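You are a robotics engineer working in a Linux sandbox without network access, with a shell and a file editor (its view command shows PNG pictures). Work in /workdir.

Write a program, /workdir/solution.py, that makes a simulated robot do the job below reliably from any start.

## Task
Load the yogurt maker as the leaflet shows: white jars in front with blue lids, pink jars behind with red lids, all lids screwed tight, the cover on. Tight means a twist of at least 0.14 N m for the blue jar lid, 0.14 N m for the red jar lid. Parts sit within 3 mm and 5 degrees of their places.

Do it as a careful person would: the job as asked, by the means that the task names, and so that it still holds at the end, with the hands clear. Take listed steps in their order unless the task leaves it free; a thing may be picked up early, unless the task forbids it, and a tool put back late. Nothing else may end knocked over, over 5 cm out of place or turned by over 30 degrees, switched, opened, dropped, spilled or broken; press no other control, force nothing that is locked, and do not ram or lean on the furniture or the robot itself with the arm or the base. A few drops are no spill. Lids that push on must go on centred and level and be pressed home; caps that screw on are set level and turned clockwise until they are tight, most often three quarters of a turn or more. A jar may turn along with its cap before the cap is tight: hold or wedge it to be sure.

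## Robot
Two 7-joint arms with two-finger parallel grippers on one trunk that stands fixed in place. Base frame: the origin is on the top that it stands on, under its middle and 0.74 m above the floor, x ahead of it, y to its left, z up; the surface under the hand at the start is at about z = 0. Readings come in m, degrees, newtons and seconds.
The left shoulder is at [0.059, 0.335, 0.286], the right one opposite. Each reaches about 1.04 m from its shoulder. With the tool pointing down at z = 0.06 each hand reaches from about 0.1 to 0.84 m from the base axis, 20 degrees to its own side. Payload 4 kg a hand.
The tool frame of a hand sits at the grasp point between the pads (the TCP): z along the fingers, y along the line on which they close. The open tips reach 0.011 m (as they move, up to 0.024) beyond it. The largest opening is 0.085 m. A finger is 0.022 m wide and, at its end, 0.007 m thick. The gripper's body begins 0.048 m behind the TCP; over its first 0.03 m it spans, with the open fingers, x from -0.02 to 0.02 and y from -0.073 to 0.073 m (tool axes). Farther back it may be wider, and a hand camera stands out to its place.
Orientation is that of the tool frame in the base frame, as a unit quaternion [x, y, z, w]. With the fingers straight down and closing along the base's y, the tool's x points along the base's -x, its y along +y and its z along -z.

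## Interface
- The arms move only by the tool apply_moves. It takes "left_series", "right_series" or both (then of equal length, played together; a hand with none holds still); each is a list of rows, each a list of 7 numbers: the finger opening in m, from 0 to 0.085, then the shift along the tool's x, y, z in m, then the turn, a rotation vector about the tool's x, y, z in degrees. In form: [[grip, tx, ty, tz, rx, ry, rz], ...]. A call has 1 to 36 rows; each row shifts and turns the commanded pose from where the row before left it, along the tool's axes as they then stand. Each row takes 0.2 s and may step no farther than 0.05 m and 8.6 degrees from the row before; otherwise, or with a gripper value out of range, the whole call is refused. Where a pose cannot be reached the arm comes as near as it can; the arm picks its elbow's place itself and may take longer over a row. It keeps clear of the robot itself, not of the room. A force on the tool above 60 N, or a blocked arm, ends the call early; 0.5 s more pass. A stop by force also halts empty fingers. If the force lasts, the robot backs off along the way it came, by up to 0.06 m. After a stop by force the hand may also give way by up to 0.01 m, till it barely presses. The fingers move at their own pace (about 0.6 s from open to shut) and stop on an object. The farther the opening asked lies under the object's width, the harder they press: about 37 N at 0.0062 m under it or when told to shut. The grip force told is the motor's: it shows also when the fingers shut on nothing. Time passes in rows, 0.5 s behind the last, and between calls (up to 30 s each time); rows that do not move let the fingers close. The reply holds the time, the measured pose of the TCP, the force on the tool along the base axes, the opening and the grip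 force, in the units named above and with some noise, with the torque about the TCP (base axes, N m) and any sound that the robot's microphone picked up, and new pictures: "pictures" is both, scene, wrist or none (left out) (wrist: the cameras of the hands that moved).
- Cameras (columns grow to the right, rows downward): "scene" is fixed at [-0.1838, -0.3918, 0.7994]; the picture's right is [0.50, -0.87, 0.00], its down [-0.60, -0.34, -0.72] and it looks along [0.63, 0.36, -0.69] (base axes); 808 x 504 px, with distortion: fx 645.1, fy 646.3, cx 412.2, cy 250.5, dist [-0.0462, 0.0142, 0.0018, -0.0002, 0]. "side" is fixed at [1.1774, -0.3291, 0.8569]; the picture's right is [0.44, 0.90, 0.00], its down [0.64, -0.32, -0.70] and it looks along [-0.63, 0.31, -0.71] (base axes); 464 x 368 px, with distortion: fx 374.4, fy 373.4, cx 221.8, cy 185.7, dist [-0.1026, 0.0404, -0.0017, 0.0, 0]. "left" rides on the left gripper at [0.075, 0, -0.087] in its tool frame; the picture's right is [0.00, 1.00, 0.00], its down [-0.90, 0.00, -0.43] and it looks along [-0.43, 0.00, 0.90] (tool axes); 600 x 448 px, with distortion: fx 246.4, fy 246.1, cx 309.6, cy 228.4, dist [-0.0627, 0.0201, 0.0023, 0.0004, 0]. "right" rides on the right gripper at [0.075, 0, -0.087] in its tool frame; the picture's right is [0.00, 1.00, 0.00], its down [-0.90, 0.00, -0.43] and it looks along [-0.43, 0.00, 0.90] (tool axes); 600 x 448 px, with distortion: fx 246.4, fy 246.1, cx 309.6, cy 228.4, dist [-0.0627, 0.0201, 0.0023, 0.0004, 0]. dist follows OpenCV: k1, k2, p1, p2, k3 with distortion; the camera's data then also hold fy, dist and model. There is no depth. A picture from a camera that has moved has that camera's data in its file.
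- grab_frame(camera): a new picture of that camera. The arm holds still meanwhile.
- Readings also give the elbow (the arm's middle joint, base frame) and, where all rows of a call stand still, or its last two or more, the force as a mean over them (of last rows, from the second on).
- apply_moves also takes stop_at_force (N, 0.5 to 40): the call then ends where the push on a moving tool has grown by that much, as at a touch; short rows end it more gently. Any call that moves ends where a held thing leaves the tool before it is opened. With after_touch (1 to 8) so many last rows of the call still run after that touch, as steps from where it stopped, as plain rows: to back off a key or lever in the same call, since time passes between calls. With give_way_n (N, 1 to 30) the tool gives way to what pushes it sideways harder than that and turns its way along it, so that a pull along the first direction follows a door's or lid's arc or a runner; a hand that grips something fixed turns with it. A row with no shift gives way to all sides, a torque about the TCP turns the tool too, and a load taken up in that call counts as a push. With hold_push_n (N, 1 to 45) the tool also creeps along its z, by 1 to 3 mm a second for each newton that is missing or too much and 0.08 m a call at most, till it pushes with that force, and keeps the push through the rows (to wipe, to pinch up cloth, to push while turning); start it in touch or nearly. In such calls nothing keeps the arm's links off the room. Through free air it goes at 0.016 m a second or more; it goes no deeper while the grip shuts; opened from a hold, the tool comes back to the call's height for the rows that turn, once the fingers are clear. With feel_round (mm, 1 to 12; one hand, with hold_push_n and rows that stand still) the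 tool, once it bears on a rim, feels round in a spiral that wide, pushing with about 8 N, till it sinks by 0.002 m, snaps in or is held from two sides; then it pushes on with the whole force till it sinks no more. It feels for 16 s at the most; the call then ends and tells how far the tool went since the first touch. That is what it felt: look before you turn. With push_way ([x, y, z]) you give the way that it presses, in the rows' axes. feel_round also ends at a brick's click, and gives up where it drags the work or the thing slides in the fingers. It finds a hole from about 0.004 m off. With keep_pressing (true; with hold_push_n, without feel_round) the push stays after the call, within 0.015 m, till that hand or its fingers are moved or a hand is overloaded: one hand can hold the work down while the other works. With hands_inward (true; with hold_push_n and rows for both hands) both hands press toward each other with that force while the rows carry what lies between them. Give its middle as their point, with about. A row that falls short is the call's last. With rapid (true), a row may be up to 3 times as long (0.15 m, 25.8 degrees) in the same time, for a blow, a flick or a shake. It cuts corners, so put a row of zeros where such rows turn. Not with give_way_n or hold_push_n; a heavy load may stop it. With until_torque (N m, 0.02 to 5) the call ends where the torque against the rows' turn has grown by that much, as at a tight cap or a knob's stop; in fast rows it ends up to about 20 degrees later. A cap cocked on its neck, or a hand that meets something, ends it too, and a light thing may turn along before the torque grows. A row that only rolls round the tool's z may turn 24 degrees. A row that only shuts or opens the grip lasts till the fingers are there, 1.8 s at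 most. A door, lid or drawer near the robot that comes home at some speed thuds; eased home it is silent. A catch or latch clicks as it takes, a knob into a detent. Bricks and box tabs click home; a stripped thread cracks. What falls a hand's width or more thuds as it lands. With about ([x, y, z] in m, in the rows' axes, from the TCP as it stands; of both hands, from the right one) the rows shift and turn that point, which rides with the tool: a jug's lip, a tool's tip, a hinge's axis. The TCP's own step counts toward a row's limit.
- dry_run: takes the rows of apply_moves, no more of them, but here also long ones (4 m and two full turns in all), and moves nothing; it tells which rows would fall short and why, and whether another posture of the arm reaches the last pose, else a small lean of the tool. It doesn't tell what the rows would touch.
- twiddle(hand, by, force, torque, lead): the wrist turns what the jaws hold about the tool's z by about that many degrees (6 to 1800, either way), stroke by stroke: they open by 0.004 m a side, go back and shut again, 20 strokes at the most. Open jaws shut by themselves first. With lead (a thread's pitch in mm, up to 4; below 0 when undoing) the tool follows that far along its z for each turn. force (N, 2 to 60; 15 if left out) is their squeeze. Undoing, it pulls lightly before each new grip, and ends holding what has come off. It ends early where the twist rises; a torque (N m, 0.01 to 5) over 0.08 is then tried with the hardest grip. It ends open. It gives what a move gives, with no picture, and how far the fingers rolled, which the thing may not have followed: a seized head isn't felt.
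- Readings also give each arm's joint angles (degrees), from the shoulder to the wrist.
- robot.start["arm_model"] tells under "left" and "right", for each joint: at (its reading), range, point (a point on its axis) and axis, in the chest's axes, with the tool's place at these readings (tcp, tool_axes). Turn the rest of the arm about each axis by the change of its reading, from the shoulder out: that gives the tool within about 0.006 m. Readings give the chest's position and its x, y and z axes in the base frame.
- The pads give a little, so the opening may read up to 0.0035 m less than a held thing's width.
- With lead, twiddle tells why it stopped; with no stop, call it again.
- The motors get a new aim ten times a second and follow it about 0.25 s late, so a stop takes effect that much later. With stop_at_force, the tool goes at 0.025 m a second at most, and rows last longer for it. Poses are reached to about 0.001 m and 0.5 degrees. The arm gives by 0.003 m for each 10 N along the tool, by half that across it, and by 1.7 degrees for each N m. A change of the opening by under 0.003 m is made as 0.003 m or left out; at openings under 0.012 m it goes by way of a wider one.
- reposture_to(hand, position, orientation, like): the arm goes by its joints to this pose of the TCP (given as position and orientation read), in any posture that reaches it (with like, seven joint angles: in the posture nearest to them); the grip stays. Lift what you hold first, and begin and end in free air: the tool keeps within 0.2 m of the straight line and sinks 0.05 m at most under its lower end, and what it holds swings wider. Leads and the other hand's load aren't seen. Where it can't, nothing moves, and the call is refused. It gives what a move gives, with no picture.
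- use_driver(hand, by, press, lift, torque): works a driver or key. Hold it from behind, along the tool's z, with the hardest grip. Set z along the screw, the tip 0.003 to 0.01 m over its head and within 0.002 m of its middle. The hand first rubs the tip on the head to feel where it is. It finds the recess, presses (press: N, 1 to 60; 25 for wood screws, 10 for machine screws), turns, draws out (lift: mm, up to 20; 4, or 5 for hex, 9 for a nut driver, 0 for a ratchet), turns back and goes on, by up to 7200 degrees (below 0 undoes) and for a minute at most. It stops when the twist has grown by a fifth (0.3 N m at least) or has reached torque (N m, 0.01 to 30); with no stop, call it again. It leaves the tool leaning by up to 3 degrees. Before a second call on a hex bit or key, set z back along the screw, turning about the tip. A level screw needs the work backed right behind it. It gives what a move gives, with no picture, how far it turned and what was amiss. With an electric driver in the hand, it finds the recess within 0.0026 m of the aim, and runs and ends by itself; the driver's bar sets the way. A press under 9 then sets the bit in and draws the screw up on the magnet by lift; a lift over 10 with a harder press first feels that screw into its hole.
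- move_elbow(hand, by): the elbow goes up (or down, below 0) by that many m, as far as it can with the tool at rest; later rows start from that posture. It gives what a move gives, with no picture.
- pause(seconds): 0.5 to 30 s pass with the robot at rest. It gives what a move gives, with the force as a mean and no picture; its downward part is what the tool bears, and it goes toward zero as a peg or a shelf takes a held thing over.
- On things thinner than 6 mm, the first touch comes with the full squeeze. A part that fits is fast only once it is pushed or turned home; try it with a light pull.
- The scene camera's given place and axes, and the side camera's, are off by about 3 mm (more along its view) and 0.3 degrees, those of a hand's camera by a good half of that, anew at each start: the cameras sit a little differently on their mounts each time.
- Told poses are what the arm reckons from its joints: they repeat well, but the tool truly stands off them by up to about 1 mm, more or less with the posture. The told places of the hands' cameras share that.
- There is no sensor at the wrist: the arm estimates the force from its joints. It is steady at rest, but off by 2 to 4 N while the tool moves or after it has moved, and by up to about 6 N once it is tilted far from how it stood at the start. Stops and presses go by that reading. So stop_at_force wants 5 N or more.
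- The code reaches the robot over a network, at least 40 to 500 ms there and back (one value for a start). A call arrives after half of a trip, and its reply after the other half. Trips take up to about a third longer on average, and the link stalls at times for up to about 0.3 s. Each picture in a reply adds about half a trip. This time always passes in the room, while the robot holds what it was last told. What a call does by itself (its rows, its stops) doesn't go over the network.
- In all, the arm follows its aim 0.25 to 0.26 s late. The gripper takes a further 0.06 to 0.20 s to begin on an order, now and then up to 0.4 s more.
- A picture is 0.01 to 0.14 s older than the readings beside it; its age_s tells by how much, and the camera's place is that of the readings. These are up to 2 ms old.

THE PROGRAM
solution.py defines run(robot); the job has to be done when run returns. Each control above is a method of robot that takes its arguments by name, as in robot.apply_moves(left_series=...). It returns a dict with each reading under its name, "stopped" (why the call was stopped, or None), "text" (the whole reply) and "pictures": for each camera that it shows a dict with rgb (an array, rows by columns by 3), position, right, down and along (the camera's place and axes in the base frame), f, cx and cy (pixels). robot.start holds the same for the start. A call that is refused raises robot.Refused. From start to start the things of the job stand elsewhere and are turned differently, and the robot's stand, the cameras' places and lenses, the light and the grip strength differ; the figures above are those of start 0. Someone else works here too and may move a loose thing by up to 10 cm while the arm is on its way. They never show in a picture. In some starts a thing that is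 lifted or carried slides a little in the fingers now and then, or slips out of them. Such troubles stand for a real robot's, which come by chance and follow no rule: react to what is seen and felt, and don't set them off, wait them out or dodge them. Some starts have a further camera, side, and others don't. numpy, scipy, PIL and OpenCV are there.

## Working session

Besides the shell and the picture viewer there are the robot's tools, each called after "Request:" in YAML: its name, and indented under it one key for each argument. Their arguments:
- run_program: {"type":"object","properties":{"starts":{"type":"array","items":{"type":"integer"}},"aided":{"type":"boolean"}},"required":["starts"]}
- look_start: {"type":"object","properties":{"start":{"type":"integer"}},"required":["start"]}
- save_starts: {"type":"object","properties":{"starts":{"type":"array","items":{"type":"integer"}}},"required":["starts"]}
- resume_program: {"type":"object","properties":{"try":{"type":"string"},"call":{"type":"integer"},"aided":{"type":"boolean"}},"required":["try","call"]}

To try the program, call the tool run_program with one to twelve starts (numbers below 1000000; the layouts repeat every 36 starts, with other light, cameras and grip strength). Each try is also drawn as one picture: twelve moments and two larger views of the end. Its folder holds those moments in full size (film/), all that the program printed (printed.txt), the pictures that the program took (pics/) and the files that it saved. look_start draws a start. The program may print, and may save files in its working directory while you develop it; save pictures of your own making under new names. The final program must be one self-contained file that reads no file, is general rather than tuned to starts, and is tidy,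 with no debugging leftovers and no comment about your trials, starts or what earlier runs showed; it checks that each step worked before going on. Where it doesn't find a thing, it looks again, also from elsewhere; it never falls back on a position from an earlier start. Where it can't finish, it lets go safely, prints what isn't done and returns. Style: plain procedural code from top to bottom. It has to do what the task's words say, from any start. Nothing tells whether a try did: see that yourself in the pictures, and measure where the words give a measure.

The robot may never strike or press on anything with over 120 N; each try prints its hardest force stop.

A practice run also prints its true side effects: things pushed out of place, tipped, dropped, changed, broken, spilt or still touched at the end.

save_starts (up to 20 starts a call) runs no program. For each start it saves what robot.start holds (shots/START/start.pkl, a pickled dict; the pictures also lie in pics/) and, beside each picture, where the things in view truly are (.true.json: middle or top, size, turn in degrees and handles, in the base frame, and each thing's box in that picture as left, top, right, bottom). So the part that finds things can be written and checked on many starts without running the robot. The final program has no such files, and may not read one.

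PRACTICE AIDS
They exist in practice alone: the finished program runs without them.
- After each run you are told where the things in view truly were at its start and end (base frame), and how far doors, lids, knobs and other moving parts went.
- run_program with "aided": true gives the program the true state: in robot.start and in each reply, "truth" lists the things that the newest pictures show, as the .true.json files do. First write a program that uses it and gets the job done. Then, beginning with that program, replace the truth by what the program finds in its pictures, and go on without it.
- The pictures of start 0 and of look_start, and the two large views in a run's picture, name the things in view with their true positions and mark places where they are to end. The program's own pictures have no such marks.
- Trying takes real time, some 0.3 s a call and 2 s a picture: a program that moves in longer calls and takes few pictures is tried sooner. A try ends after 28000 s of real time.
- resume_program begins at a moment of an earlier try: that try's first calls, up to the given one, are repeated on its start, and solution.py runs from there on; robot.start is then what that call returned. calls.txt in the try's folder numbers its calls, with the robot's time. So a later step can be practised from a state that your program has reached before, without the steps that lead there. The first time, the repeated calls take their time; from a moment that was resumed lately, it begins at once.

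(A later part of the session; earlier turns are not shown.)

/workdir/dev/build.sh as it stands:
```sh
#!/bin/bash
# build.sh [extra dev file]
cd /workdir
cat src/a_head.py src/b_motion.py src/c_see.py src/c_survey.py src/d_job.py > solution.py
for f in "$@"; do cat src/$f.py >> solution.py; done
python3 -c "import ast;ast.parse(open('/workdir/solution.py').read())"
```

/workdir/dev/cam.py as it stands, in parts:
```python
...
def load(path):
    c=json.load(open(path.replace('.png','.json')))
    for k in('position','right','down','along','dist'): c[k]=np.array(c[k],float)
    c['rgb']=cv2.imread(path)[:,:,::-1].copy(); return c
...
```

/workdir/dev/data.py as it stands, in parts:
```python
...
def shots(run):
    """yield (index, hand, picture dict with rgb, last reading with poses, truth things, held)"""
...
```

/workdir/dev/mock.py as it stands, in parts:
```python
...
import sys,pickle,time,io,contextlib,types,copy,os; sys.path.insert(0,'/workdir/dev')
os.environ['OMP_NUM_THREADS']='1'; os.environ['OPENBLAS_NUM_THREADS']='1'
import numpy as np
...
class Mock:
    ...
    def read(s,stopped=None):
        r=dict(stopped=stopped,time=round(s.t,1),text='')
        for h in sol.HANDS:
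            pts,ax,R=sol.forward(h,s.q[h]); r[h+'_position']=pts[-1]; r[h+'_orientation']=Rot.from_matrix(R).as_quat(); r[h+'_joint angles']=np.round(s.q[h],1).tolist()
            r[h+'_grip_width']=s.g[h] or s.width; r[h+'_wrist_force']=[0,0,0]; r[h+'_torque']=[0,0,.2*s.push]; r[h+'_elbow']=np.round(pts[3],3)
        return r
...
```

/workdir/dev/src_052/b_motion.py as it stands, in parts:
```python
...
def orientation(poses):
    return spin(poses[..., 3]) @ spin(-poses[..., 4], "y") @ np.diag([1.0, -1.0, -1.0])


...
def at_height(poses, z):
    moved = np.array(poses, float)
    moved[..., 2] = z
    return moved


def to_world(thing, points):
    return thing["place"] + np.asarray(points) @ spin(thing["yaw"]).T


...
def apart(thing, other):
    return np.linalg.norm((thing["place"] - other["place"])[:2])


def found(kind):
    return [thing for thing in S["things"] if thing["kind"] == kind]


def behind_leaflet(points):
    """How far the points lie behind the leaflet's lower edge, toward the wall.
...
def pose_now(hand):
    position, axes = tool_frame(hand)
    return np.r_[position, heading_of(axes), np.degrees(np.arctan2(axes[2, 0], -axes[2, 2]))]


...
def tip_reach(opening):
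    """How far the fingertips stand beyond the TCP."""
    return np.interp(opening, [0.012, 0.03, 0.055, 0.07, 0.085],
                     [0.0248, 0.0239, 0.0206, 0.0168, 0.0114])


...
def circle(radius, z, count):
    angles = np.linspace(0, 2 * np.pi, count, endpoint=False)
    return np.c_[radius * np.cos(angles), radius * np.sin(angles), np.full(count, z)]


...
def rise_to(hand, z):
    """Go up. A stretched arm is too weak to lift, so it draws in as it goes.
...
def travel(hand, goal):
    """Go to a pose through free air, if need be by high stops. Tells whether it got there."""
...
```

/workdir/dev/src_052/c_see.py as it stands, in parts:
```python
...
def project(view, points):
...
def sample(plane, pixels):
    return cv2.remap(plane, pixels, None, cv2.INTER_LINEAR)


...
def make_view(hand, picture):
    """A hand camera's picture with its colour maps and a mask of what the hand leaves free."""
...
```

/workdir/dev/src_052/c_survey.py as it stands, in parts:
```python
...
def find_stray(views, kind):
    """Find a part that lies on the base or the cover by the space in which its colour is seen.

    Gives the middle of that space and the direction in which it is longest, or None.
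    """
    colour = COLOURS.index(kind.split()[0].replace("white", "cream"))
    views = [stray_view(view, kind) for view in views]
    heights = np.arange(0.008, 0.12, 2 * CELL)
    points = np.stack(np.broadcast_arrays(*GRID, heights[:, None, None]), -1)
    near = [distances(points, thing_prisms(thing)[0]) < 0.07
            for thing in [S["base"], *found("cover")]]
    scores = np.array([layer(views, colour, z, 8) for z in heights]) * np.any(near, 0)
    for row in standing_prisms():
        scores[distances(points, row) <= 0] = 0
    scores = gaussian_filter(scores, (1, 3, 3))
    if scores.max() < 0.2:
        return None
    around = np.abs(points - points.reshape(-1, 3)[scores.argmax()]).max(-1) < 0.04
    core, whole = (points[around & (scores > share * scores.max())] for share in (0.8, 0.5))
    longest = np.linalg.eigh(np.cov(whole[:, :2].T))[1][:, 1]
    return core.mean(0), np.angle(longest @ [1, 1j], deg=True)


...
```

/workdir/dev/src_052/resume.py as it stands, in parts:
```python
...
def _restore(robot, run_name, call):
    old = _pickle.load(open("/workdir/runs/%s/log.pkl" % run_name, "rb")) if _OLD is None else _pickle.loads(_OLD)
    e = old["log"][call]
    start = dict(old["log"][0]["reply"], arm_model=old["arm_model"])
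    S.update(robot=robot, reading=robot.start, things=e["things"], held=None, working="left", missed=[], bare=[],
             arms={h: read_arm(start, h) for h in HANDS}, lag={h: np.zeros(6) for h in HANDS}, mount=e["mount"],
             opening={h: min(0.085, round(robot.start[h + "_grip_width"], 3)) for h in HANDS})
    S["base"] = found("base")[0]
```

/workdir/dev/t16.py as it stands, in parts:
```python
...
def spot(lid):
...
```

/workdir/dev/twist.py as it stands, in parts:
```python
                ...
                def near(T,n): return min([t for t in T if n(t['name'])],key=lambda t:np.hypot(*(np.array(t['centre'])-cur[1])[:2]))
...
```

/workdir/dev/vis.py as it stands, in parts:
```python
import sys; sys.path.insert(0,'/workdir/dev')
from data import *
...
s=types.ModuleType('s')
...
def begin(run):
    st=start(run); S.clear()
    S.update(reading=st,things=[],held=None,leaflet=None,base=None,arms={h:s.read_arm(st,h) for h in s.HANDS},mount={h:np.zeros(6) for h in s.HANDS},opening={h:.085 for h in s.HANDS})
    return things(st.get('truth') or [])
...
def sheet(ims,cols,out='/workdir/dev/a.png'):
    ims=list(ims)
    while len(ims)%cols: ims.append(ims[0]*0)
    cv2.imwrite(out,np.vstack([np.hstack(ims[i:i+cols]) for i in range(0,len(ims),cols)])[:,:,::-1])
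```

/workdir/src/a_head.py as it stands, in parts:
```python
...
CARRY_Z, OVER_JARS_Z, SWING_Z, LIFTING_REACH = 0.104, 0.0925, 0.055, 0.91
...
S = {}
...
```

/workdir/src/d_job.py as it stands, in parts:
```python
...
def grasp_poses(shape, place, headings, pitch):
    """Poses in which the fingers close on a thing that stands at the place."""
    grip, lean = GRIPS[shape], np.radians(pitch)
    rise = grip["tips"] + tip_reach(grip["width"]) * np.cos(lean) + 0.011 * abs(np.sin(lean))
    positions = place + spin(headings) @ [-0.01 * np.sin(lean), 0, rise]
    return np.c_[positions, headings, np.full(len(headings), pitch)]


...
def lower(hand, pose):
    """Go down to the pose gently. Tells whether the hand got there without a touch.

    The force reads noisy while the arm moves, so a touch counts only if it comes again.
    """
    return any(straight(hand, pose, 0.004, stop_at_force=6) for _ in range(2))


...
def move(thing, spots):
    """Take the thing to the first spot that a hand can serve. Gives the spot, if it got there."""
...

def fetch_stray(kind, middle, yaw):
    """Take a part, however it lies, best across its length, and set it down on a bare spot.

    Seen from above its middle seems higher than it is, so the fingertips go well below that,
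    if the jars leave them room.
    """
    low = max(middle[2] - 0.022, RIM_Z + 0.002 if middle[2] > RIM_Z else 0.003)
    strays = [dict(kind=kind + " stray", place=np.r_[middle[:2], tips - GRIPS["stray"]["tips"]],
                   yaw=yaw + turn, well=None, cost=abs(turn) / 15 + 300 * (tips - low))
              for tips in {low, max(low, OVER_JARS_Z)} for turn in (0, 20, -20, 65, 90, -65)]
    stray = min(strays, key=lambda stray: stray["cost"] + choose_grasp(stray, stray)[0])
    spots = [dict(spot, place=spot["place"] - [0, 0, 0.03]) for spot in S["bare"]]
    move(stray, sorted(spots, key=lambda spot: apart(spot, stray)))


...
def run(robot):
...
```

Request:
resume_program:
  try: "042_start363"
  call: 513
  aided: true

```text
start 363: the program ran to its end; ended at 1955 s after 313 calls; force stops 0; side effects: none; picture: runs/053_start363/film.png
truly, at the start (base frame, m): yogurt maker base middle [0.623, 0.096, 0.027], turned 0.0 degrees; white yogurt jar middle [0.408, -0.1, 0.033], turned -70.0 degrees; white yogurt jar middle [0.386, 0.165, 0.033], turned -3.0 degrees; white yogurt jar middle [0.223, -0.088, 0.033], turned -17.0 degrees; pink yogurt jar middle [0.42, 0.053, 0.033], turned -16.0 degrees; pink yogurt jar middle [0.329, 0.018, 0.033], turned -120.0 degrees; pink yogurt jar middle [0.296, 0.211, 0.033], turned -20.0 degrees; clear cover middle [0.925, 0.068, 0.039], turned 2.0 degrees; blue jar lid middle [0.5, -0.094, 0.007], turned 12.0 degrees; blue jar lid middle [0.655, -0.075, 0.007], turned 63.0 degrees; blue jar lid middle [0.714, -0.162, 0.007], turned 16.0 degrees; red jar lid middle [0.575, -0.095, 0.007], turned 0.0 degrees; red jar lid middle [0.769, -0.073, 0.007], turned -115.0 degrees; red jar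 lid middle [0.864, -0.201, 0.007], turned 29.0 degrees; yogurt maker leaflet middle [0.623, 0.32, 0.133], turned -3.0 degrees
truly, at the end (base frame, m): yogurt maker base middle [0.623, 0.096, 0.027], turned 0.0 degrees; white yogurt jar middle [0.699, 0.059, 0.051], turned 43.0 degrees; white yogurt jar middle [0.547, 0.059, 0.051], turned -22.0 degrees; white yogurt jar middle [0.622, 0.058, 0.051], turned -179.0 degrees; pink yogurt jar middle [0.699, 0.135, 0.051], turned 135.0 degrees; pink yogurt jar middle [0.624, 0.135, 0.051], turned 58.0 degrees; pink yogurt jar middle [0.547, 0.136, 0.051], turned 175.0 degrees; clear cover middle [0.925, 0.068, 0.039], turned 2.0 degrees; blue jar lid middle [0.699, 0.059, 0.079], turned 71.0 degrees; blue jar lid middle [0.454, -0.095, 0.028], turned 1.0 degrees; blue jar lid middle [0.622, 0.058, 0.079], turned 151.0 degrees; red jar lid middle [0.699, 0.135, 0.079], turned 51.0 degrees; red jar lid middle [0.624, 0.135, 0.079], turned -100.0 degrees; red jar lid middle [0.547, 0.136, 0.079], turned 138.0 degrees; yogurt maker leaflet middle [0.623, 0.32, 0.133], turned -3.0 degrees
[3 t1086] confirm blue lid False q0.76 [0.5391 0.0522 0.077 ] err [ 8.   6.9 11. ] TILT 25
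[5 t1089] confirm blue lid False q0.38 [0.543  0.0559 0.077 ] err [ 8.   6.9 11. ] TILT 25
[6 t1090] PICK False blue lid right 45 0 0.0749 
[19 t1109] search 6 ['blue lid']
[32 t1142] search 12 ['blue lid']
[47 t1178] search 12 ['blue lid']
[47 t1178] STRAY blue lid (array([0.536, 0.052, 0.103]), 95)
[73 t1257] search 6 ['blue lid']
[86 t1290] search 12 ['blue lid']
[101 t1327] search 12 ['blue lid']
[101 t1327] STRAY blue lid (array([0.442, 0.062, 0.031]), -179)
[126 t1408] search 6 ['blue lid']
[139 t1440] search 12 ['blue lid']
[154 t1478] search 12 ['blue lid']
[154 t1478] STRAY blue lid (array([ 0.456, -0.02 ,  0.031]), 179)
[180 t1560] search 6 ['blue lid']
[193 t1593] search 12 ['blue lid']
[208 t1629] search 12 ['blue lid']
[208 t1629] STRAY blue lid (array([0.745, 0.022, 0.054]), -145)
[214 t1676] PICK False blue lid stray left -35 30 0.0851 
[228 t1697] search 6 ['blue lid']
[242 t1732] search 12 ['blue lid']
[258 t1772] search 12 ['blue lid']
[258 t1772] STRAY blue lid (array([0.744, 0.021, 0.056]), -145)
[264 t1818] PICK False blue lid stray left -30 30 0.0851 
[278 t1840] search 6 ['blue lid']
[292 t1873] search 12 ['blue lid']
[307 t1909] search 12 ['blue lid']
[307 t1909] STRAY blue lid (array([0.743, 0.019, 0.058]), -148)
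[313 t1955] PICK False blue lid stray left -33 30 0.0851 
Traceback (most recent call last):
  File "solution.py", line 1666, in run
    _run(spy)
    ~~~~^^^^^
  File "solution.py", line 1689, in _run
    _body()
    ~~~~~^^
  File "solution.py", line 1702, in _body
    close_jar("blue lid", 0)
    ~~~~~~~~~^^^^^^^^^^^^^^^
  File "solution.py", line 1509, in close_jar
    lid = bring(kind, well, lid)
  File "solution.py", line 1423, in bring
    take_stock()
    ~~~~~~~~~~^^
  File "solution.py", line 1397, in take_stock
    raise Trouble("not found on the top: " + ", ".join(missing))
<run_path>.Trouble: not found on the top: blue lid
```

```bash
cd /workdir; python3 - <<'E'
p='src/c_survey.py'; t=open(p).read()
t=t.replace('''    """Find a part that lies on the base or the cover by the space in which its colour is seen.

    Gives the middle of that space and the direction in which it is longest, or None.
''','''    """Find a part on the base or the cover, or a lid on its edge, by the space that has its colour.

    Gives the middle of that space and the direction in which it is longest, or None.
''')
t=t.replace('''            for thing in [S["base"], *found("cover")]]
    scores =''','''            for thing in [S["base"], *found("cover")]]
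    near.append((behind_leaflet(points) < 0) & kind.endswith("lid"))
    scores =''')
open(p,'w').write(t)
p='src/d_job.py'; t=open(p).read()
t=t.replace('''def fetch_stray(kind''','''def lay_flat(hand, spot):
    """Sweep the shut fingertips across the spot, in case a lid stands on its edge there."""
    pose = np.r_[spot["place"][:2], 0.04 + tip_reach(0), pose_now(hand)[3], 0]
    aside = np.r_[0.028 * orientation(pose)[:, 1], 0, 0]
    S["opening"][hand] = 0.0
    if travel(hand, at_height(pose + aside, CARRY_Z)) and lower(hand, pose + aside):
        lower(hand, pose - aside)
    rise_to(hand, CARRY_Z + 0.02)


def fetch_stray(kind''')
t=t.replace('''    move(stray, sorted(spots, key=lambda spot: apart(spot, stray)))
''','''    spot = move(stray, sorted(spots, key=lambda spot: apart(spot, stray)))
    if spot and kind.endswith("lid"):
        lay_flat(S["working"], spot)
''')
t=t.replace('''    """Go down to the pose gently. Tells whether the hand got there without a touch.''','''    """Go to the pose gently. Tells whether the hand got there without a touch.''')
open(p,'w').write(t)
E
python3 dev/mkresume.py 043_start363 560 dev/body3.py; awk 'length>100' src/[a-d]_*.py
```

```text
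KINDS = {"yogurt maker base": "base", "white yogurt jar": "white jar", "pink yogurt jar": "pink jar",
    seen = [dict(kind=KINDS[t["name"]], place=np.r_[t["centre"][:2], t["foot_top_z"][0]], yaw=t["yaw"], well=None, tilt=t["tilt"])
    pairs = sorted((np.linalg.norm(a["place"] - b["place"]), i, j) for i, a in enumerate(S["things"])
            print("      truth:", a["kind"], np.round(a["place"], 4), "->", np.round(b["place"], 4), "tilt", b["tilt"], "t", reading.get("time"))
```

Request:
resume_program:
  try: "042_start363"
  call: 513
  aided: true

```text
start 363: the program ran to its end; ended at 1482 s after 166 calls; force stops 0; side effects: none; picture: runs/054_start363/film.png
truly, at the start (base frame, m): yogurt maker base middle [0.623, 0.096, 0.027], turned 0.0 degrees; white yogurt jar middle [0.408, -0.1, 0.033], turned -70.0 degrees; white yogurt jar middle [0.386, 0.165, 0.033], turned -3.0 degrees; white yogurt jar middle [0.223, -0.088, 0.033], turned -17.0 degrees; pink yogurt jar middle [0.42, 0.053, 0.033], turned -16.0 degrees; pink yogurt jar middle [0.329, 0.018, 0.033], turned -120.0 degrees; pink yogurt jar middle [0.296, 0.211, 0.033], turned -20.0 degrees; clear cover middle [0.925, 0.068, 0.039], turned 2.0 degrees; blue jar lid middle [0.5, -0.094, 0.007], turned 12.0 degrees; blue jar lid middle [0.655, -0.075, 0.007], turned 63.0 degrees; blue jar lid middle [0.714, -0.162, 0.007], turned 16.0 degrees; red jar lid middle [0.575, -0.095, 0.007], turned 0.0 degrees; red jar lid middle [0.769, -0.073, 0.007], turned -115.0 degrees; red jar lid middle [0.864, -0.201, 0.007], turned 29.0 degrees; yogurt maker leaflet middle [0.623, 0.32, 0.133], turned -3.0 degrees
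truly, at the end (base frame, m): yogurt maker base middle [0.623, 0.096, 0.027], turned 0.0 degrees; white yogurt jar middle [0.699, 0.059, 0.051], turned 43.0 degrees; white yogurt jar middle [0.547, 0.06, 0.051], turned 102.0 degrees; white yogurt jar middle [0.622, 0.058, 0.051], turned -179.0 degrees; pink yogurt jar middle [0.7, 0.135, 0.051], turned 135.0 degrees; pink yogurt jar middle [0.624, 0.135, 0.051], turned 58.0 degrees; pink yogurt jar middle [0.547, 0.136, 0.051], turned 175.0 degrees; clear cover middle [0.622, 0.098, 0.085], turned 0.0 degrees; blue jar lid middle [0.699, 0.059, 0.079], turned 71.0 degrees; blue jar lid middle [0.547, 0.06, 0.079], turned 68.0 degrees; blue jar lid middle [0.622, 0.058, 0.079], turned 151.0 degrees; red jar lid middle [0.7, 0.135, 0.079], turned 51.0 degrees; red jar lid middle [0.624, 0.135, 0.079], turned -100.0 degrees; red jar lid middle [0.547, 0.136, 0.079], turned 138.0 degrees
[3 t1086] confirm blue lid False q0.73 [0.5391 0.0522 0.077 ] err [ 8.  7. 11.] TILT 25
[5 t1089] confirm blue lid False q0.40 [0.5427 0.0562 0.077 ] err [ 8.  7. 11.] TILT 25
[6 t1090] PICK False blue lid right 45 0 0.0749 
[19 t1109] search 6 ['blue lid']
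[33 t1144] search 12 ['blue lid']
[48 t1184] search 12 ['blue lid']
[48 t1184] STRAY blue lid (array([0.536, 0.052, 0.103]), 97)
[77 t1273] search 6 []
```

```bash
cd /workdir; rm -rf dev/src_054; cp -r src dev/src_054; dev/build.sh; awk 'length>100' solution.py | wc -l; dev/build.sh log force3; tail -5 solution.py
```

```text
0
    _say("DROP", thing["kind"])
    return False


STEPS = STEPS[:4]
```

Request:
run_program:
  starts: [74,82,101,125]
  aided: true

```text
start 74: the program ran to its end; ended at 3204 s after 1223 calls; force stops 0; side effects: none; picture: runs/055_start74/film.png
truly, at the start (base frame, m): yogurt maker base middle [0.495, -0.167, 0.027], turned -40.0 degrees; white yogurt jar middle [0.267, -0.099, 0.033], turned -72.0 degrees; white yogurt jar middle [0.251, 0.03, 0.033], turned -41.0 degrees; white yogurt jar middle [0.112, 0.022, 0.033], turned -45.0 degrees; pink yogurt jar middle [0.387, 0.031, 0.033], turned -26.0 degrees; pink yogurt jar middle [0.145, -0.127, 0.033], turned -40.0 degrees; pink yogurt jar middle [0.339, 0.173, 0.033], turned -38.0 degrees; clear cover middle [0.69, -0.384, 0.039], turned -42.0 degrees; blue jar lid middle [0.233, -0.204, 0.007], turned -49.0 degrees; blue jar lid middle [0.416, -0.312, 0.007], turned -68.0 degrees; blue jar lid middle [0.447, -0.493, 0.007], turned -59.0 degrees; red jar lid middle [0.363, -0.247, 0.007], turned -44.0 degrees; red jar lid middle [0.347, -0.364, 0.007], turned -50.0 degrees; red jar lid middle [0.595, -0.519, 0.007], turned -31.0 degrees; yogurt maker leaflet middle [0.636, 0.044, 0.133], turned -43.0 degrees
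truly, at the end (base frame, m): yogurt maker base middle [0.496, -0.166, 0.027], turned -40.0 degrees; white yogurt jar middle [0.47, -0.194, 0.051], turned 114.0 degrees; white yogurt jar middle [0.529, -0.244, 0.051], turned -3.0 degrees; white yogurt jar middle [0.412, -0.146, 0.051], turned -171.0 degrees; pink yogurt jar middle [0.578, -0.186, 0.051], turned -6.0 degrees; pink yogurt jar middle [0.52, -0.137, 0.051], turned -1.0 degrees; pink yogurt jar middle [0.463, -0.088, 0.051], turned -85.0 degrees; clear cover middle [0.69, -0.384, 0.039], turned -42.0 degrees; blue jar lid middle [0.412, -0.146, 0.084], turned 89.0 degrees; blue jar lid middle [0.529, -0.244, 0.084], turned -94.0 degrees; blue jar lid middle [0.47, -0.194, 0.084], turned 134.0 degrees; red jar lid middle [0.463, -0.088, 0.084], turned 101.0 degrees; red jar lid middle [0.52, -0.137, 0.084], turned -61.0 degrees; red jar lid middle [0.578, -0.186, 0.084], turned -146.0 degrees

start 82: the program ran to its end; ended at 3359 s after 1353 calls; force stops 0; side effects: none; picture: runs/055_start82/film.png
truly, at the start (base frame, m): yogurt maker base middle [0.386, 0.087, 0.027], turned -1.0 degrees; white yogurt jar middle [0.191, -0.006, 0.033], turned -9.0 degrees; white yogurt jar middle [0.128, 0.11, 0.033], turned 1.0 degrees; white yogurt jar middle [0.084, -0.115, 0.033], turned 26.0 degrees; pink yogurt jar middle [0.206, 0.12, 0.033], turned 4.0 degrees; pink yogurt jar middle [0.179, -0.107, 0.033], turned 30.0 degrees; pink yogurt jar middle [0.045, 0.144, 0.033], turned 38.0 degrees; clear cover middle [0.673, 0.054, 0.039], turned -1.0 degrees; blue jar lid middle [0.266, -0.104, 0.007], turned -95.0 degrees; blue jar lid middle [0.458, -0.094, 0.007], turned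 -1.0 degrees; blue jar lid middle [0.635, -0.129, 0.007], turned -9.0 degrees; red jar lid middle [0.359, -0.127, 0.007], turned 17.0 degrees; red jar lid middle [0.452, -0.171, 0.007], turned -6.0 degrees; red jar lid middle [0.752, -0.119, 0.007], turned 9.0 degrees; yogurt maker leaflet middle [0.466, 0.315, 0.133], turned 4.0 degrees
truly, at the end (base frame, m): yogurt maker base middle [0.385, 0.086, 0.027], turned -1.0 degrees; white yogurt jar middle [0.384, 0.049, 0.051], turned -13.0 degrees; white yogurt jar middle [0.309, 0.05, 0.051], turned -19.0 degrees; white yogurt jar middle [0.461, 0.048, 0.051], turned -179.0 degrees; pink yogurt jar middle [0.311, 0.125, 0.051], turned -75.0 degrees; pink yogurt jar middle [0.462, 0.123, 0.051], turned -2.0 degrees; pink yogurt jar middle [0.386, 0.125, 0.051], turned -32.0 degrees; clear cover middle [0.673, 0.054, 0.039], turned -1.0 degrees; blue jar lid middle [0.384, 0.049, 0.084], turned -51.0 degrees; blue jar lid middle [0.461, 0.048, 0.084], turned 13.0 degrees; blue jar lid middle [0.53, 0.02, 0.028], turned 154.0 degrees; red jar lid middle [0.386, 0.125, 0.084], turned 122.0 degrees; red jar lid middle [0.462, 0.123, 0.084], turned 38.0 degrees; red jar lid middle [0.311, 0.125, 0.084], turned -82.0 degrees; yogurt maker leaflet middle [0.466, 0.315, 0.133], turned 4.0 degrees
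Stopped: not found on the top: blue lid. Not done: blue lid.

start 101: the program ran to its end; ended at 3292 s after 1341 calls; force stops 0; side effects: none; picture: runs/055_start101/film.png
truly, at the start (base frame, m): yogurt maker base middle [0.345, -0.221, 0.027], turned -91.0 degrees; white yogurt jar middle [0.201, -0.01, 0.033], turned -59.0 degrees; white yogurt jar middle [0.466, 0.074, 0.033], turned -99.0 degrees; white yogurt jar middle [0.139, 0.148, 0.033], turned -98.0 degrees; pink yogurt jar middle [0.346, -0.028, 0.033], turned -96.0 degrees; pink yogurt jar middle [0.284, 0.081, 0.033], turned -58.0 degrees; pink yogurt jar middle [0.455, 0.199, 0.033], turned -120.0 degrees; clear cover middle [0.382, -0.522, 0.039], turned -99.0 degrees; blue jar lid middle [0.186, -0.099, 0.007], turned -96.0 degrees; blue jar lid middle [0.204, -0.258, 0.007], turned -97.0 degrees; blue jar lid middle [0.138, -0.43, 0.007], turned -76.0 degrees; red jar lid middle [0.203, -0.184, 0.007], turned -91.0 degrees; red jar lid middle [0.198, -0.349, 0.007], turned -99.0 degrees; red jar lid middle [0.135, -0.528, 0.007], turned -101.0 degrees; yogurt maker leaflet middle [0.614, -0.106, 0.133], turned -90.0 degrees
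truly, at the end (base frame, m): yogurt maker base middle [0.348, -0.221, 0.027], turned -92.0 degrees; white yogurt jar middle [0.201, -0.01, 0.033], turned -59.0 degrees; white yogurt jar middle [0.466, 0.074, 0.033], turned -99.0 degrees; white yogurt jar middle [0.139, 0.148, 0.033], turned -98.0 degrees; pink yogurt jar middle [0.383, -0.298, 0.051], turned -67.0 degrees; pink yogurt jar middle [0.385, -0.222, 0.051], turned -83.0 degrees; pink yogurt jar middle [0.388, -0.147, 0.051], turned 128.0 degrees; clear cover middle [0.382, -0.522, 0.039], turned -99.0 degrees; blue jar lid middle [0.186, -0.099, 0.007], turned -96.0 degrees; blue jar lid middle [0.204, -0.258, 0.007], turned -97.0 degrees; blue jar lid middle [0.138, -0.43, 0.007], turned -76.0 degrees; red jar lid middle [0.383, -0.298, 0.084], turned 49.0 degrees; red jar lid middle [0.171, -0.367, 0.007], turned -45.0 degrees; red jar lid middle [0.385, -0.222, 0.084], turned 25.0 degrees
Stopped: no red lid could be brought to its place. Not done: red lid, white jar, white jar, white jar, blue lid, blue lid, blue lid.

start 125: the program ran to its end; ended at 1396 s after 606 calls; force stops 0; side effects: none; picture: runs/055_start125/film.png
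truly, at the start (base frame, m): yogurt maker base middle [0.435, -0.241, 0.027], turned -88.0 degrees; white yogurt jar middle [0.317, -0.058, 0.033], turned -84.0 degrees; white yogurt jar middle [0.518, 0.037, 0.033], turned -91.0 degrees; white yogurt jar middle [0.239, 0.066, 0.033], turned -107.0 degrees; pink yogurt jar middle [0.545, -0.053, 0.033], turned -92.0 degrees; pink yogurt jar middle [0.209, -0.038, 0.033], turned -63.0 degrees; pink yogurt jar middle [0.382, 0.124, 0.033], turned -93.0 degrees; clear cover middle [0.438, -0.566, 0.039], turned -83.0 degrees; blue jar lid middle [0.256, -0.147, 0.007], turned -101.0 degrees; blue jar lid middle [0.226, -0.31, 0.007], turned -118.0 degrees; blue jar lid middle [0.196, -0.478, 0.007], turned -103.0 degrees; red jar lid middle [0.247, -0.225, 0.007], turned -93.0 degrees; red jar lid middle [0.285, -0.464, 0.007], turned -69.0 degrees; red jar lid middle [0.242, -0.613, 0.007], turned -66.0 degrees; yogurt maker leaflet middle [0.674, -0.335, 0.133], turned -85.0 degrees
truly, at the end (base frame, m): yogurt maker base middle [0.435, -0.241, 0.027], turned -88.0 degrees; white yogurt jar middle [0.317, -0.058, 0.033], turned -84.0 degrees; white yogurt jar middle [0.489, -0.166, 0.124], turned -85.0 degrees; white yogurt jar middle [0.239, 0.066, 0.033], turned -107.0 degrees; pink yogurt jar middle [0.477, -0.316, 0.051], turned 122.0 degrees; pink yogurt jar middle [0.474, -0.239, 0.051], turned -68.0 degrees; pink yogurt jar middle [0.471, -0.162, 0.051], turned -110.0 degrees; clear cover middle [0.438, -0.566, 0.039], turned -83.0 degrees; blue jar lid middle [0.256, -0.147, 0.007], turned -101.0 degrees; blue jar lid middle [0.226, -0.31, 0.007], turned -118.0 degrees; blue jar lid middle [0.196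, -0.478, 0.007], turned -103.0 degrees; red jar lid middle [0.471, -0.162, 0.084], turned 152.0 degrees; red jar lid middle [0.474, -0.239, 0.084], turned 16.0 degrees; red jar lid middle [0.477, -0.316, 0.084], turned 48.0 degrees
Stopped: not found on the top: white jar. Not done: white jar, white jar, white jar, blue lid, blue lid, blue lid.
```

```bash
cd /workdir; for r in 82 101 125; do echo == $r; grep -E "DROP|TRUE|STRAY|PICK False|no travel|turned over|made room|not felt|PUT False|drew" runs/055_start$r/events.txt | tail -26 | cut -c1-140; done
```

```text
== 82
[801 t1949] TRUE white jar [0.318, 0.049, 0.066] 26 err [-15.  -3.   9.]
[857 t2100] DROP white jar
[900 t2186] STRAY white jar (array([0.306, 0.036, 0.082]), 109)
[900 t2186] TRUE white jar [0.308, 0.041, 0.066] 59 err [-2. -5. 16.]
[931 t2294] PICK False white jar lying right 38 0 0.076 AWRY
[961 t2371] turned over left [ 0.371 -0.214  0.102]
[1003 t2460] DROP blue lid
[1067 t2577] DROP blue lid
[1107 t2662] STRAY blue lid (array([0.529, 0.019, 0.026]), 88)
[1107 t2662] TRUE blue lid [0.53, 0.02, 0.028] 109 err [-1. -1. -2.]
[1114 t2709] PICK False blue lid stray right 88 0 0.0848 
[1154 t2791] STRAY blue lid (array([0.53 , 0.02 , 0.023]), 90)
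[1154 t2791] TRUE blue lid [0.53, 0.02, 0.028] 109 err [-0.  0. -5.]
[1161 t2839] PICK False blue lid stray right 90 0 0.0848 
[1202 t2922] STRAY blue lid (array([0.529, 0.02 , 0.025]), 89)
[1202 t2922] TRUE blue lid [0.53, 0.02, 0.028] 109 err [-1. -0. -3.]
[1209 t2969] PICK False blue lid stray right 314 0 0.0848 
[1248 t3045] STRAY blue lid (array([0.529, 0.019, 0.026]), 88)
[1248 t3045] TRUE blue lid [0.53, 0.02, 0.028] 109 err [-1. -1. -2.]
[1255 t3090] PICK False blue lid stray right 358 0 0.0853 
[1296 t3174] STRAY blue lid (array([0.529, 0.02 , 0.025]), 89)
[1296 t3174] TRUE blue lid [0.53, 0.02, 0.028] 109 err [-1. -0. -3.]
[1303 t3222] PICK False blue lid stray right 44 0 0.0853 
[1344 t3304] STRAY blue lid (array([0.529, 0.018, 0.026]), 88)
[1344 t3304] TRUE blue lid [0.53, 0.02, 0.028] 109 err [-1. -2. -2.]
[1351 t3353] PICK False blue lid stray right 88 0 0.0848 
== 101
[992 t2440] PUT False red lid 3 off [-0.5 -1.1] yaw -29.7
[1028 t2526] not felt to rest foot 0.1016
[1038 t2552] not felt to rest foot 0.1003
[1048 t2579] not felt to rest foot 0.1005
[1058 t2605] not felt to rest foot 0.1005
[1058 t2605] PUT False red lid 3 off [-1.6 -0.1] yaw -30.2
[1095 t2692] not felt to rest foot 0.1012
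[1105 t2718] not felt to rest foot 0.1006
[1115 t2744] not felt to rest foot 0.1004
[1125 t2770] not felt to rest foot 0.1003
[1125 t2770] PUT False red lid 3 off [-0.7 -0.9] yaw -30.0
[1161 t2857] not felt to rest foot 0.1007
[1171 t2883] not felt to rest foot 0.1008
[1181 t2910] not felt to rest foot 0.1010
[1191 t2936] not felt to rest foot 0.1005
[1191 t2936] PUT False red lid 3 off [-2.3 -0.9] yaw -29.8
[1227 t3018] not felt to rest foot 0.1003
[1237 t3045] not felt to rest foot 0.1005
[1247 t3071] not felt to rest foot 0.1008
[1257 t3098] not felt to rest foot 0.1008
[1257 t3098] PUT False red lid 3 off [ 0.3 -1.7] yaw -30.2
[1293 t3185] not felt to rest foot 0.0998
[1303 t3211] not felt to rest foot 0.1011
[1313 t3238] not felt to rest foot 0.1014
[1323 t3264] not felt to rest foot 0.1008
[1323 t3264] PUT False red lid 3 off [-0.8 -2. ] yaw -36.7
== 125
[52 t119] DROP pink jar
[93 t198] STRAY pink jar (array([ 0.472, -0.169,  0.072]), 88)
[93 t198] TRUE pink jar [0.467, -0.174, 0.066] 45 err [5. 5. 6.]
[121 t294] PICK False pink jar lying right 45 0 0.0763 AWRY
[151 t368] turned over left [ 0.174 -0.183  0.105]
[211 t496] DROP pink jar
[251 t573] STRAY pink jar (array([ 0.396, -0.171,  0.073]), 87)
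[251 t573] TRUE pink jar [0.388, -0.175, 0.066] 51 err [8. 4. 7.]
[280 t674] PICK False pink jar lying left 345 0 0.076 AWRY
[309 t742] turned over right [0.406 0.059 0.106]
[346 t821] DROP red lid
[391 t908] STRAY red lid (array([ 0.401, -0.222,  0.07 ]), 84)
[391 t908] TRUE red lid [0.398, -0.224, 0.053] 1 err [ 3.  2. 17.]
[469 t1093] DROP red lid
[510 t1176] STRAY red lid (array([ 0.389, -0.326,  0.073]), 72)
[510 t1176] TRUE red lid [0.386, -0.326, 0.053] 0 err [ 3.  0. 20.]
[567 t1324] DROP white jar
[606 t1396] STRAY white jar None
[606 t1396] TRUE white jar [0.489, -0.166, 0.124] 0 err None
```

```bash
cd /workdir; grep -n "" runs/055_start101/events.txt | awk -F'[[ ]' '$2>=380 && $2<=660' | cut -c1-170 | head -70
```

```text
65:[386 t934] search 12 ['red lid']
66:[386 t934] STRAY red lid (array([ 0.27 , -0.196,  0.075]), -156)
67:[386 t934] TRUE red lid [0.265, -0.198, 0.061] 16 err [ 5.  2. 14.]
68:[391 t978] PICK True red lid stray left -156 0 0.0556 
69:[396 t994] lower False foot -0.0308 0.0556 [2.0, 0.8, -1.2]
70:[418 t1028] search 6 []
71:[420 t1049] confirm red lid True q1.00 [ 0.1389 -0.175   0.    ] err [-0.1 -0.   0. ]
72:[422 t1054] confirm red lid True q0.97 [ 0.1389 -0.1749  0.    ] err [-0.1  0.1  0. ]
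73:[425 t1060] PICK True red lid left 278 15 0.0548 
74:[427 t1063] confirm base True q0.76 [ 0.3475 -0.2205  0.    ] err [-0.5  0.5  0. ] yaw 0.2
75:[430 t1067] lower True foot 0.0846 0.0548 [-0.7, -0.6, 4.4]
76:[434 t1071] lower True foot 0.0764 0.0548 [0.1, 1.2, 4.7]
77:[436 t1074] PUT True red lid 5 off [0. 0.] yaw -67.4
78:[440 t1085] confirm red lid True q1.00 [ 0.1341 -0.5271  0.    ] err [-0.9  0.9  0. ]
79:[442 t1091] confirm red lid True q0.82 [ 0.1342 -0.527   0.    ] err [-0.8  1.   0. ]
80:[445 t1096] PICK True red lid right 292 -15 0.0548 
81:[448 t1102] confirm base True q0.84 [ 0.3468 -0.2207  0.    ] err [-1.2  0.3  0. ] yaw 0.1
82:[451 t1107] lower False foot 0.0839 0.0548 [1.5, 0.3, 3.6]
83:[455 t1111] lower False foot 0.0767 0.0548 [0.6, 0.3, 3.0]
84:[457 t1113] PUT True red lid 4 off [0. 0.] yaw 37.8
85:[461 t1124] confirm red lid True q1.00 [ 0.1975 -0.3499  0.    ] err [-0.5 -0.9  0. ]
86:[463 t1129] confirm red lid True q0.85 [ 0.1966 -0.3505  0.    ] err [-1.4 -1.5  0. ]
87:[466 t1135] PICK True red lid left 30 -15 0.0548 
88:[470 t1140] DROP red lid
89:[482 t1154] search 6 []
90:[484 t1172] confirm red lid True q0.82 [ 0.1683 -0.3689  0.    ] err [-0.7  0.1  0. ] TILT 180
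91:[486 t1177] confirm red lid True q0.92 [ 0.1693 -0.3685  0.    ] err [0.3 0.5 0. ] TILT 180
92:[489 t1183] PICK True red lid right 0 -30 0.0536 
93:[491 t1186] confirm base True q0.63 [ 0.3459 -0.2205  0.    ] err [-2.1  0.5  0. ] yaw -0.4
94:[494 t1191] lower False foot 0.0838 0.0536 [0.2, 1.8, 3.4]
95:[498 t1195] lower False foot 0.0837 0.0536 [-0.3, 1.3, 1.8]
96:[499 t1212] FEEL red lid foot 0.0834 [' [0.0003, -0.0003, -0.0002]'] 
97:[500 t1213] not felt to rest foot 0.1001
98:[501 t1213] confirm base True q0.60 [ 0.3456 -0.2204  0.    ] err [-2.4  0.6  0. ] yaw -0.1
99:[504 t1217] lower False foot 0.0836 0.0532 [0.4, 0.4, 4.8]
100:[508 t1221] lower False foot 0.0833 0.0532 [1.6, -0.1, 4.0]
101:[509 t1239] FEEL red lid foot 0.0833 ['uch: [0.0004, -0.0001, 0.0]'] 
102:[510 t1240] not felt to rest foot 0.1005
103:[511 t1240] confirm base True q0.61 [ 0.3458 -0.2201  0.    ] err [-2.2  0.9  0. ] yaw -0.3
104:[514 t1244] lower False foot 0.0833 0.0532 [1.5, 1.5, 4.8]
105:[518 t1248] lower False foot 0.0832 0.0532 [0.1, 1.0, 2.8]
106:[519 t1265] FEEL red lid foot 0.0830 ['uch: [0.0006, -0.0007, 0.0]'] 
107:[520 t1266] not felt to rest foot 0.1008
108:[521 t1266] confirm base True q0.58 [ 0.3461 -0.2201  0.    ] err [-1.9  0.9  0. ] yaw -0.5
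109:[524 t1270] lower False foot 0.0832 0.0532 [0.2, 0.3, 2.8]
110:[528 t1274] lower False foot 0.0831 0.0532 [1.0, -0.3, 4.3]
111:[529 t1291] FEEL red lid foot 0.0831 ['uch: [-0.0012, 0.0001, 0.0]'] 
112:[530 t1292] not felt to rest foot 0.0998
113:[530 t1292] PUT False red lid 3 off [-1.3  0.8] yaw -36.9
114:[534 t1304] lower False foot -0.0010 0.0532 [0.2, 0.3, 6.3]
115:[548 t1320] search 6 []
116:[550 t1335] confirm red lid True q0.82 [ 0.1702 -0.3703  0.    ] err [-0.8 -0.3  0. ] TILT 180
117:[552 t1340] confirm red lid True q0.94 [ 0.1706 -0.3696  0.    ] err [-0.4  0.4  0. ] TILT 180
118:[555 t1346] PICK True red lid right 0 -30 0.0532 
119:[557 t1349] confirm base True q0.64 [ 0.346  -0.2202  0.    ] err [-2.   0.8  0. ] yaw -0.6
120:[560 t1353] lower False foot 0.0835 0.0532 [1.9, -0.1, 3.5]
121:[564 t1357] lower False foot 0.0839 0.0532 [0.2, 1.6, 3.4]
122:[565 t1374] FEEL red lid foot 0.0837 ['uch: [0.0006, -0.0001, 0.0]'] 
123:[566 t1375] not felt to rest foot 0.1002
124:[567 t1375] confirm base True q0.63 [ 0.3456 -0.2205  0.    ] err [-2.4  0.5  0. ] yaw -0.2
125:[570 t1379] lower False foot 0.0838 0.0532 [1.2, 0.2, 3.1]
126:[574 t1383] lower False foot 0.0834 0.0532 [0.7, 1.6, 3.5]
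127:[575 t1401] FEEL red lid foot 0.0833 ['ch: [-0.0006, -0.0005, 0.0]'] 
128:[576 t1402] not felt to rest foot 0.1004
129:[577 t1402] confirm base True q0.65 [ 0.3459 -0.2206  0.    ] err [-2.1  0.4  0. ] yaw -0.2
130:[580 t1406] lower False foot 0.0834 0.0532 [-0.6, 0.3, 3.0]
131:[584 t1410] lower False foot 0.0835 0.0532 [0.3, 0.6, 6.4]
132:[585 t1427] FEEL red lid foot 0.0835 ['uch: [0.0002, -0.0003, 0.0]'] 
133:[586 t1428] not felt to rest foot 0.1001
134:[587 t1428] confirm base True q0.64 [ 0.3458 -0.2207  0.    ] err [-2.2  0.3  0. ] yaw -0.2
```

View /workdir/runs/055_start101/film.png

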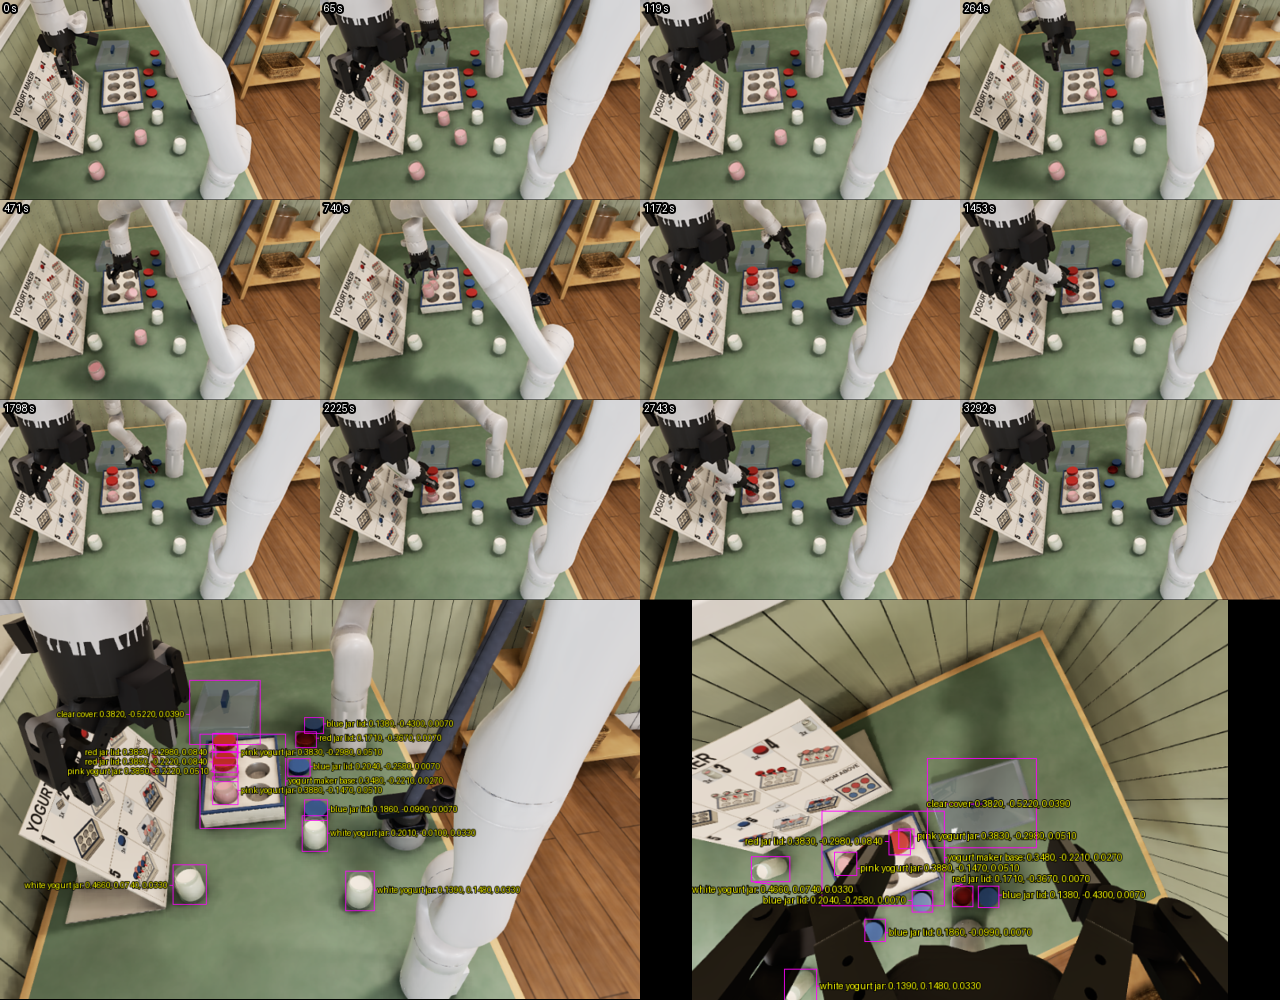

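```bash
cd /workdir; cat > dev/t37.py <<'E'
import sys,re,os; os.environ['OMP_NUM_THREADS']='1'; sys.path.insert(0,'/workdir/dev')
from vis import *
def metric(view,lid):
    rings = [s.circle(radius, 0.014, 48) for radius in np.linspace(0.018, 0.027, 10)]
    pixels = s.project(view, s.to_world(lid, rings))
    shade = np.log(s.sample(np.float32(view["rgb"]).sum(2), pixels) + 20)
    inside, outside = np.maximum.accumulate(shade), np.maximum.accumulate(shade[::-1])[::-1]
    ring=(np.minimum(inside, outside) - shade).max(0)
    disc=[s.circle(radius, 0.014, 48) for radius in np.linspace(0.003, 0.023, 11)]
    px=s.project(view, s.to_world(lid, disc)); sh=np.log(s.sample(np.float32(view["rgb"]).sum(2), px) + 20)[s.sample(view['free'],px)>.9]
    return np.median(ring),np.percentile(ring,70),np.subtract(*np.percentile(sh,[90,10])) if len(sh)>100 else np.nan
def one(run):
    out=[]; ev=open(run+'/events.txt').read().split('\n'); begin(run); L=pickle.load(open(run+'/log.pkl','rb'))['log']; want={}
    for k,line in enumerate(ev):
        m=re.match(r'\[(\d+) t\d+\] confirm (\w+ lid) True q\S+ \[(.*?)\] err \[(.*?)\]( TILT (\d+))?',line)
        if m and float(m[3].split()[2])==0: want[int(m[1])]=(m[2],np.array(m[3].split(),float),int(m[6] or 0),'PICK' in ev[k+1])
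    for i,h,p,last,T,held in shots(run):
        if i in want:
            S.update(reading=last,mount=L[i+1]['mount']); v=s.make_view(h,p); kind,place,tilt,close=want[i]; lid=dict(place=place,yaw=0.)
            d=v['position']-place; u=s.project(v,place+[0,0,.01]); crop=cv2.resize(cv2.getRectSubPix(v['rgb'],(150,150),(float(u[0]),float(u[1]))),(150,150))
            out.append((run[-9:],i,kind,tilt,close,round(s.pose_now(h)[4]),np.degrees(np.arctan2(np.hypot(*d[:2]),d[2])),*metric(v,lid),crop))
    return out
from multiprocessing import Pool
R=sum(Pool(2).map(one,[r for r in sorted(glob.glob('/workdir/runs/05[2-9]_*')) if os.path.exists(r+'/pics') and os.path.exists(r+'/log.pkl') and 'start363' not in r[-12:] or r.endswith('052_start363')]),[]); pickle.dump(R,open('/workdir/dev/ups.pkl','wb'))
for close in (True,False):
  for up in (0,180):
    for p in sorted({r[5] for r in R}):
        A=np.array([r[6:10] for r in R if r[4]==close and r[3]==up and r[5]==p])
        if len(A): print('close' if close else 'hover',up,'pitch',p,len(A),'obl %.0f'%A[:,0].mean(),'min',np.nanmin(A[:,1:],0),'max',np.nanmax(A[:,1:],0))
sheet([r[-1] for r in R if r[3]==180 and r[5]<-20][:8]+[r[-1] for r in R if r[3]==0 and r[5]<-10][:8],8)
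E
python3 dev/t37.py 2>&1 | tail -40
```

```text
close 0 pitch -15 3 obl 42 min [0.   0.01 0.07] max [0.02 0.04 0.39]
close 0 pitch 0 29 obl 30 min [0.  0.  0.1] max [0.03 0.03 0.94]
close 0 pitch 1 1 obl 30 min [0.01 0.02 0.52] max [0.01 0.02 0.52]
close 0 pitch 15 6 obl 17 min [0.01 0.02 0.16] max [0.03 0.06 0.39]
close 0 pitch 62 11 obl 19 min [0.   0.01 0.07] max [0.02 0.03 0.23]
close 180 pitch -30 10 obl 52 min [0.03 0.14 0.94] max [0.1  0.19 1.11]
close 180 pitch 0 11 obl 30 min [0.18 0.32 0.71] max [0.55 0.93 1.35]
close 180 pitch 62 8 obl 19 min [0.26 0.5  0.55] max [0.66 0.93 1.16]
hover 0 pitch -15 3 obl 27 min [0.   0.01 0.03] max [0.02 0.02 0.33]
hover 0 pitch 0 30 obl 19 min [0.   0.   0.07] max [0.01 0.02 0.62]
hover 0 pitch 15 6 obl 11 min [0.   0.   0.22] max [0.02 0.03 0.84]
hover 0 pitch 62 11 obl 12 min [0.   0.01 0.1 ] max [0.01 0.01 0.43]
hover 180 pitch -30 10 obl 33 min [0.19 0.34 0.71] max [0.41 0.51 0.77]
hover 180 pitch 0 12 obl 18 min [0.24 0.43 0.62] max [0.58 1.11 1.02]
hover 180 pitch 62 8 obl 12 min [0.19 0.4  0.44] max [0.42 0.63 0.92]
```

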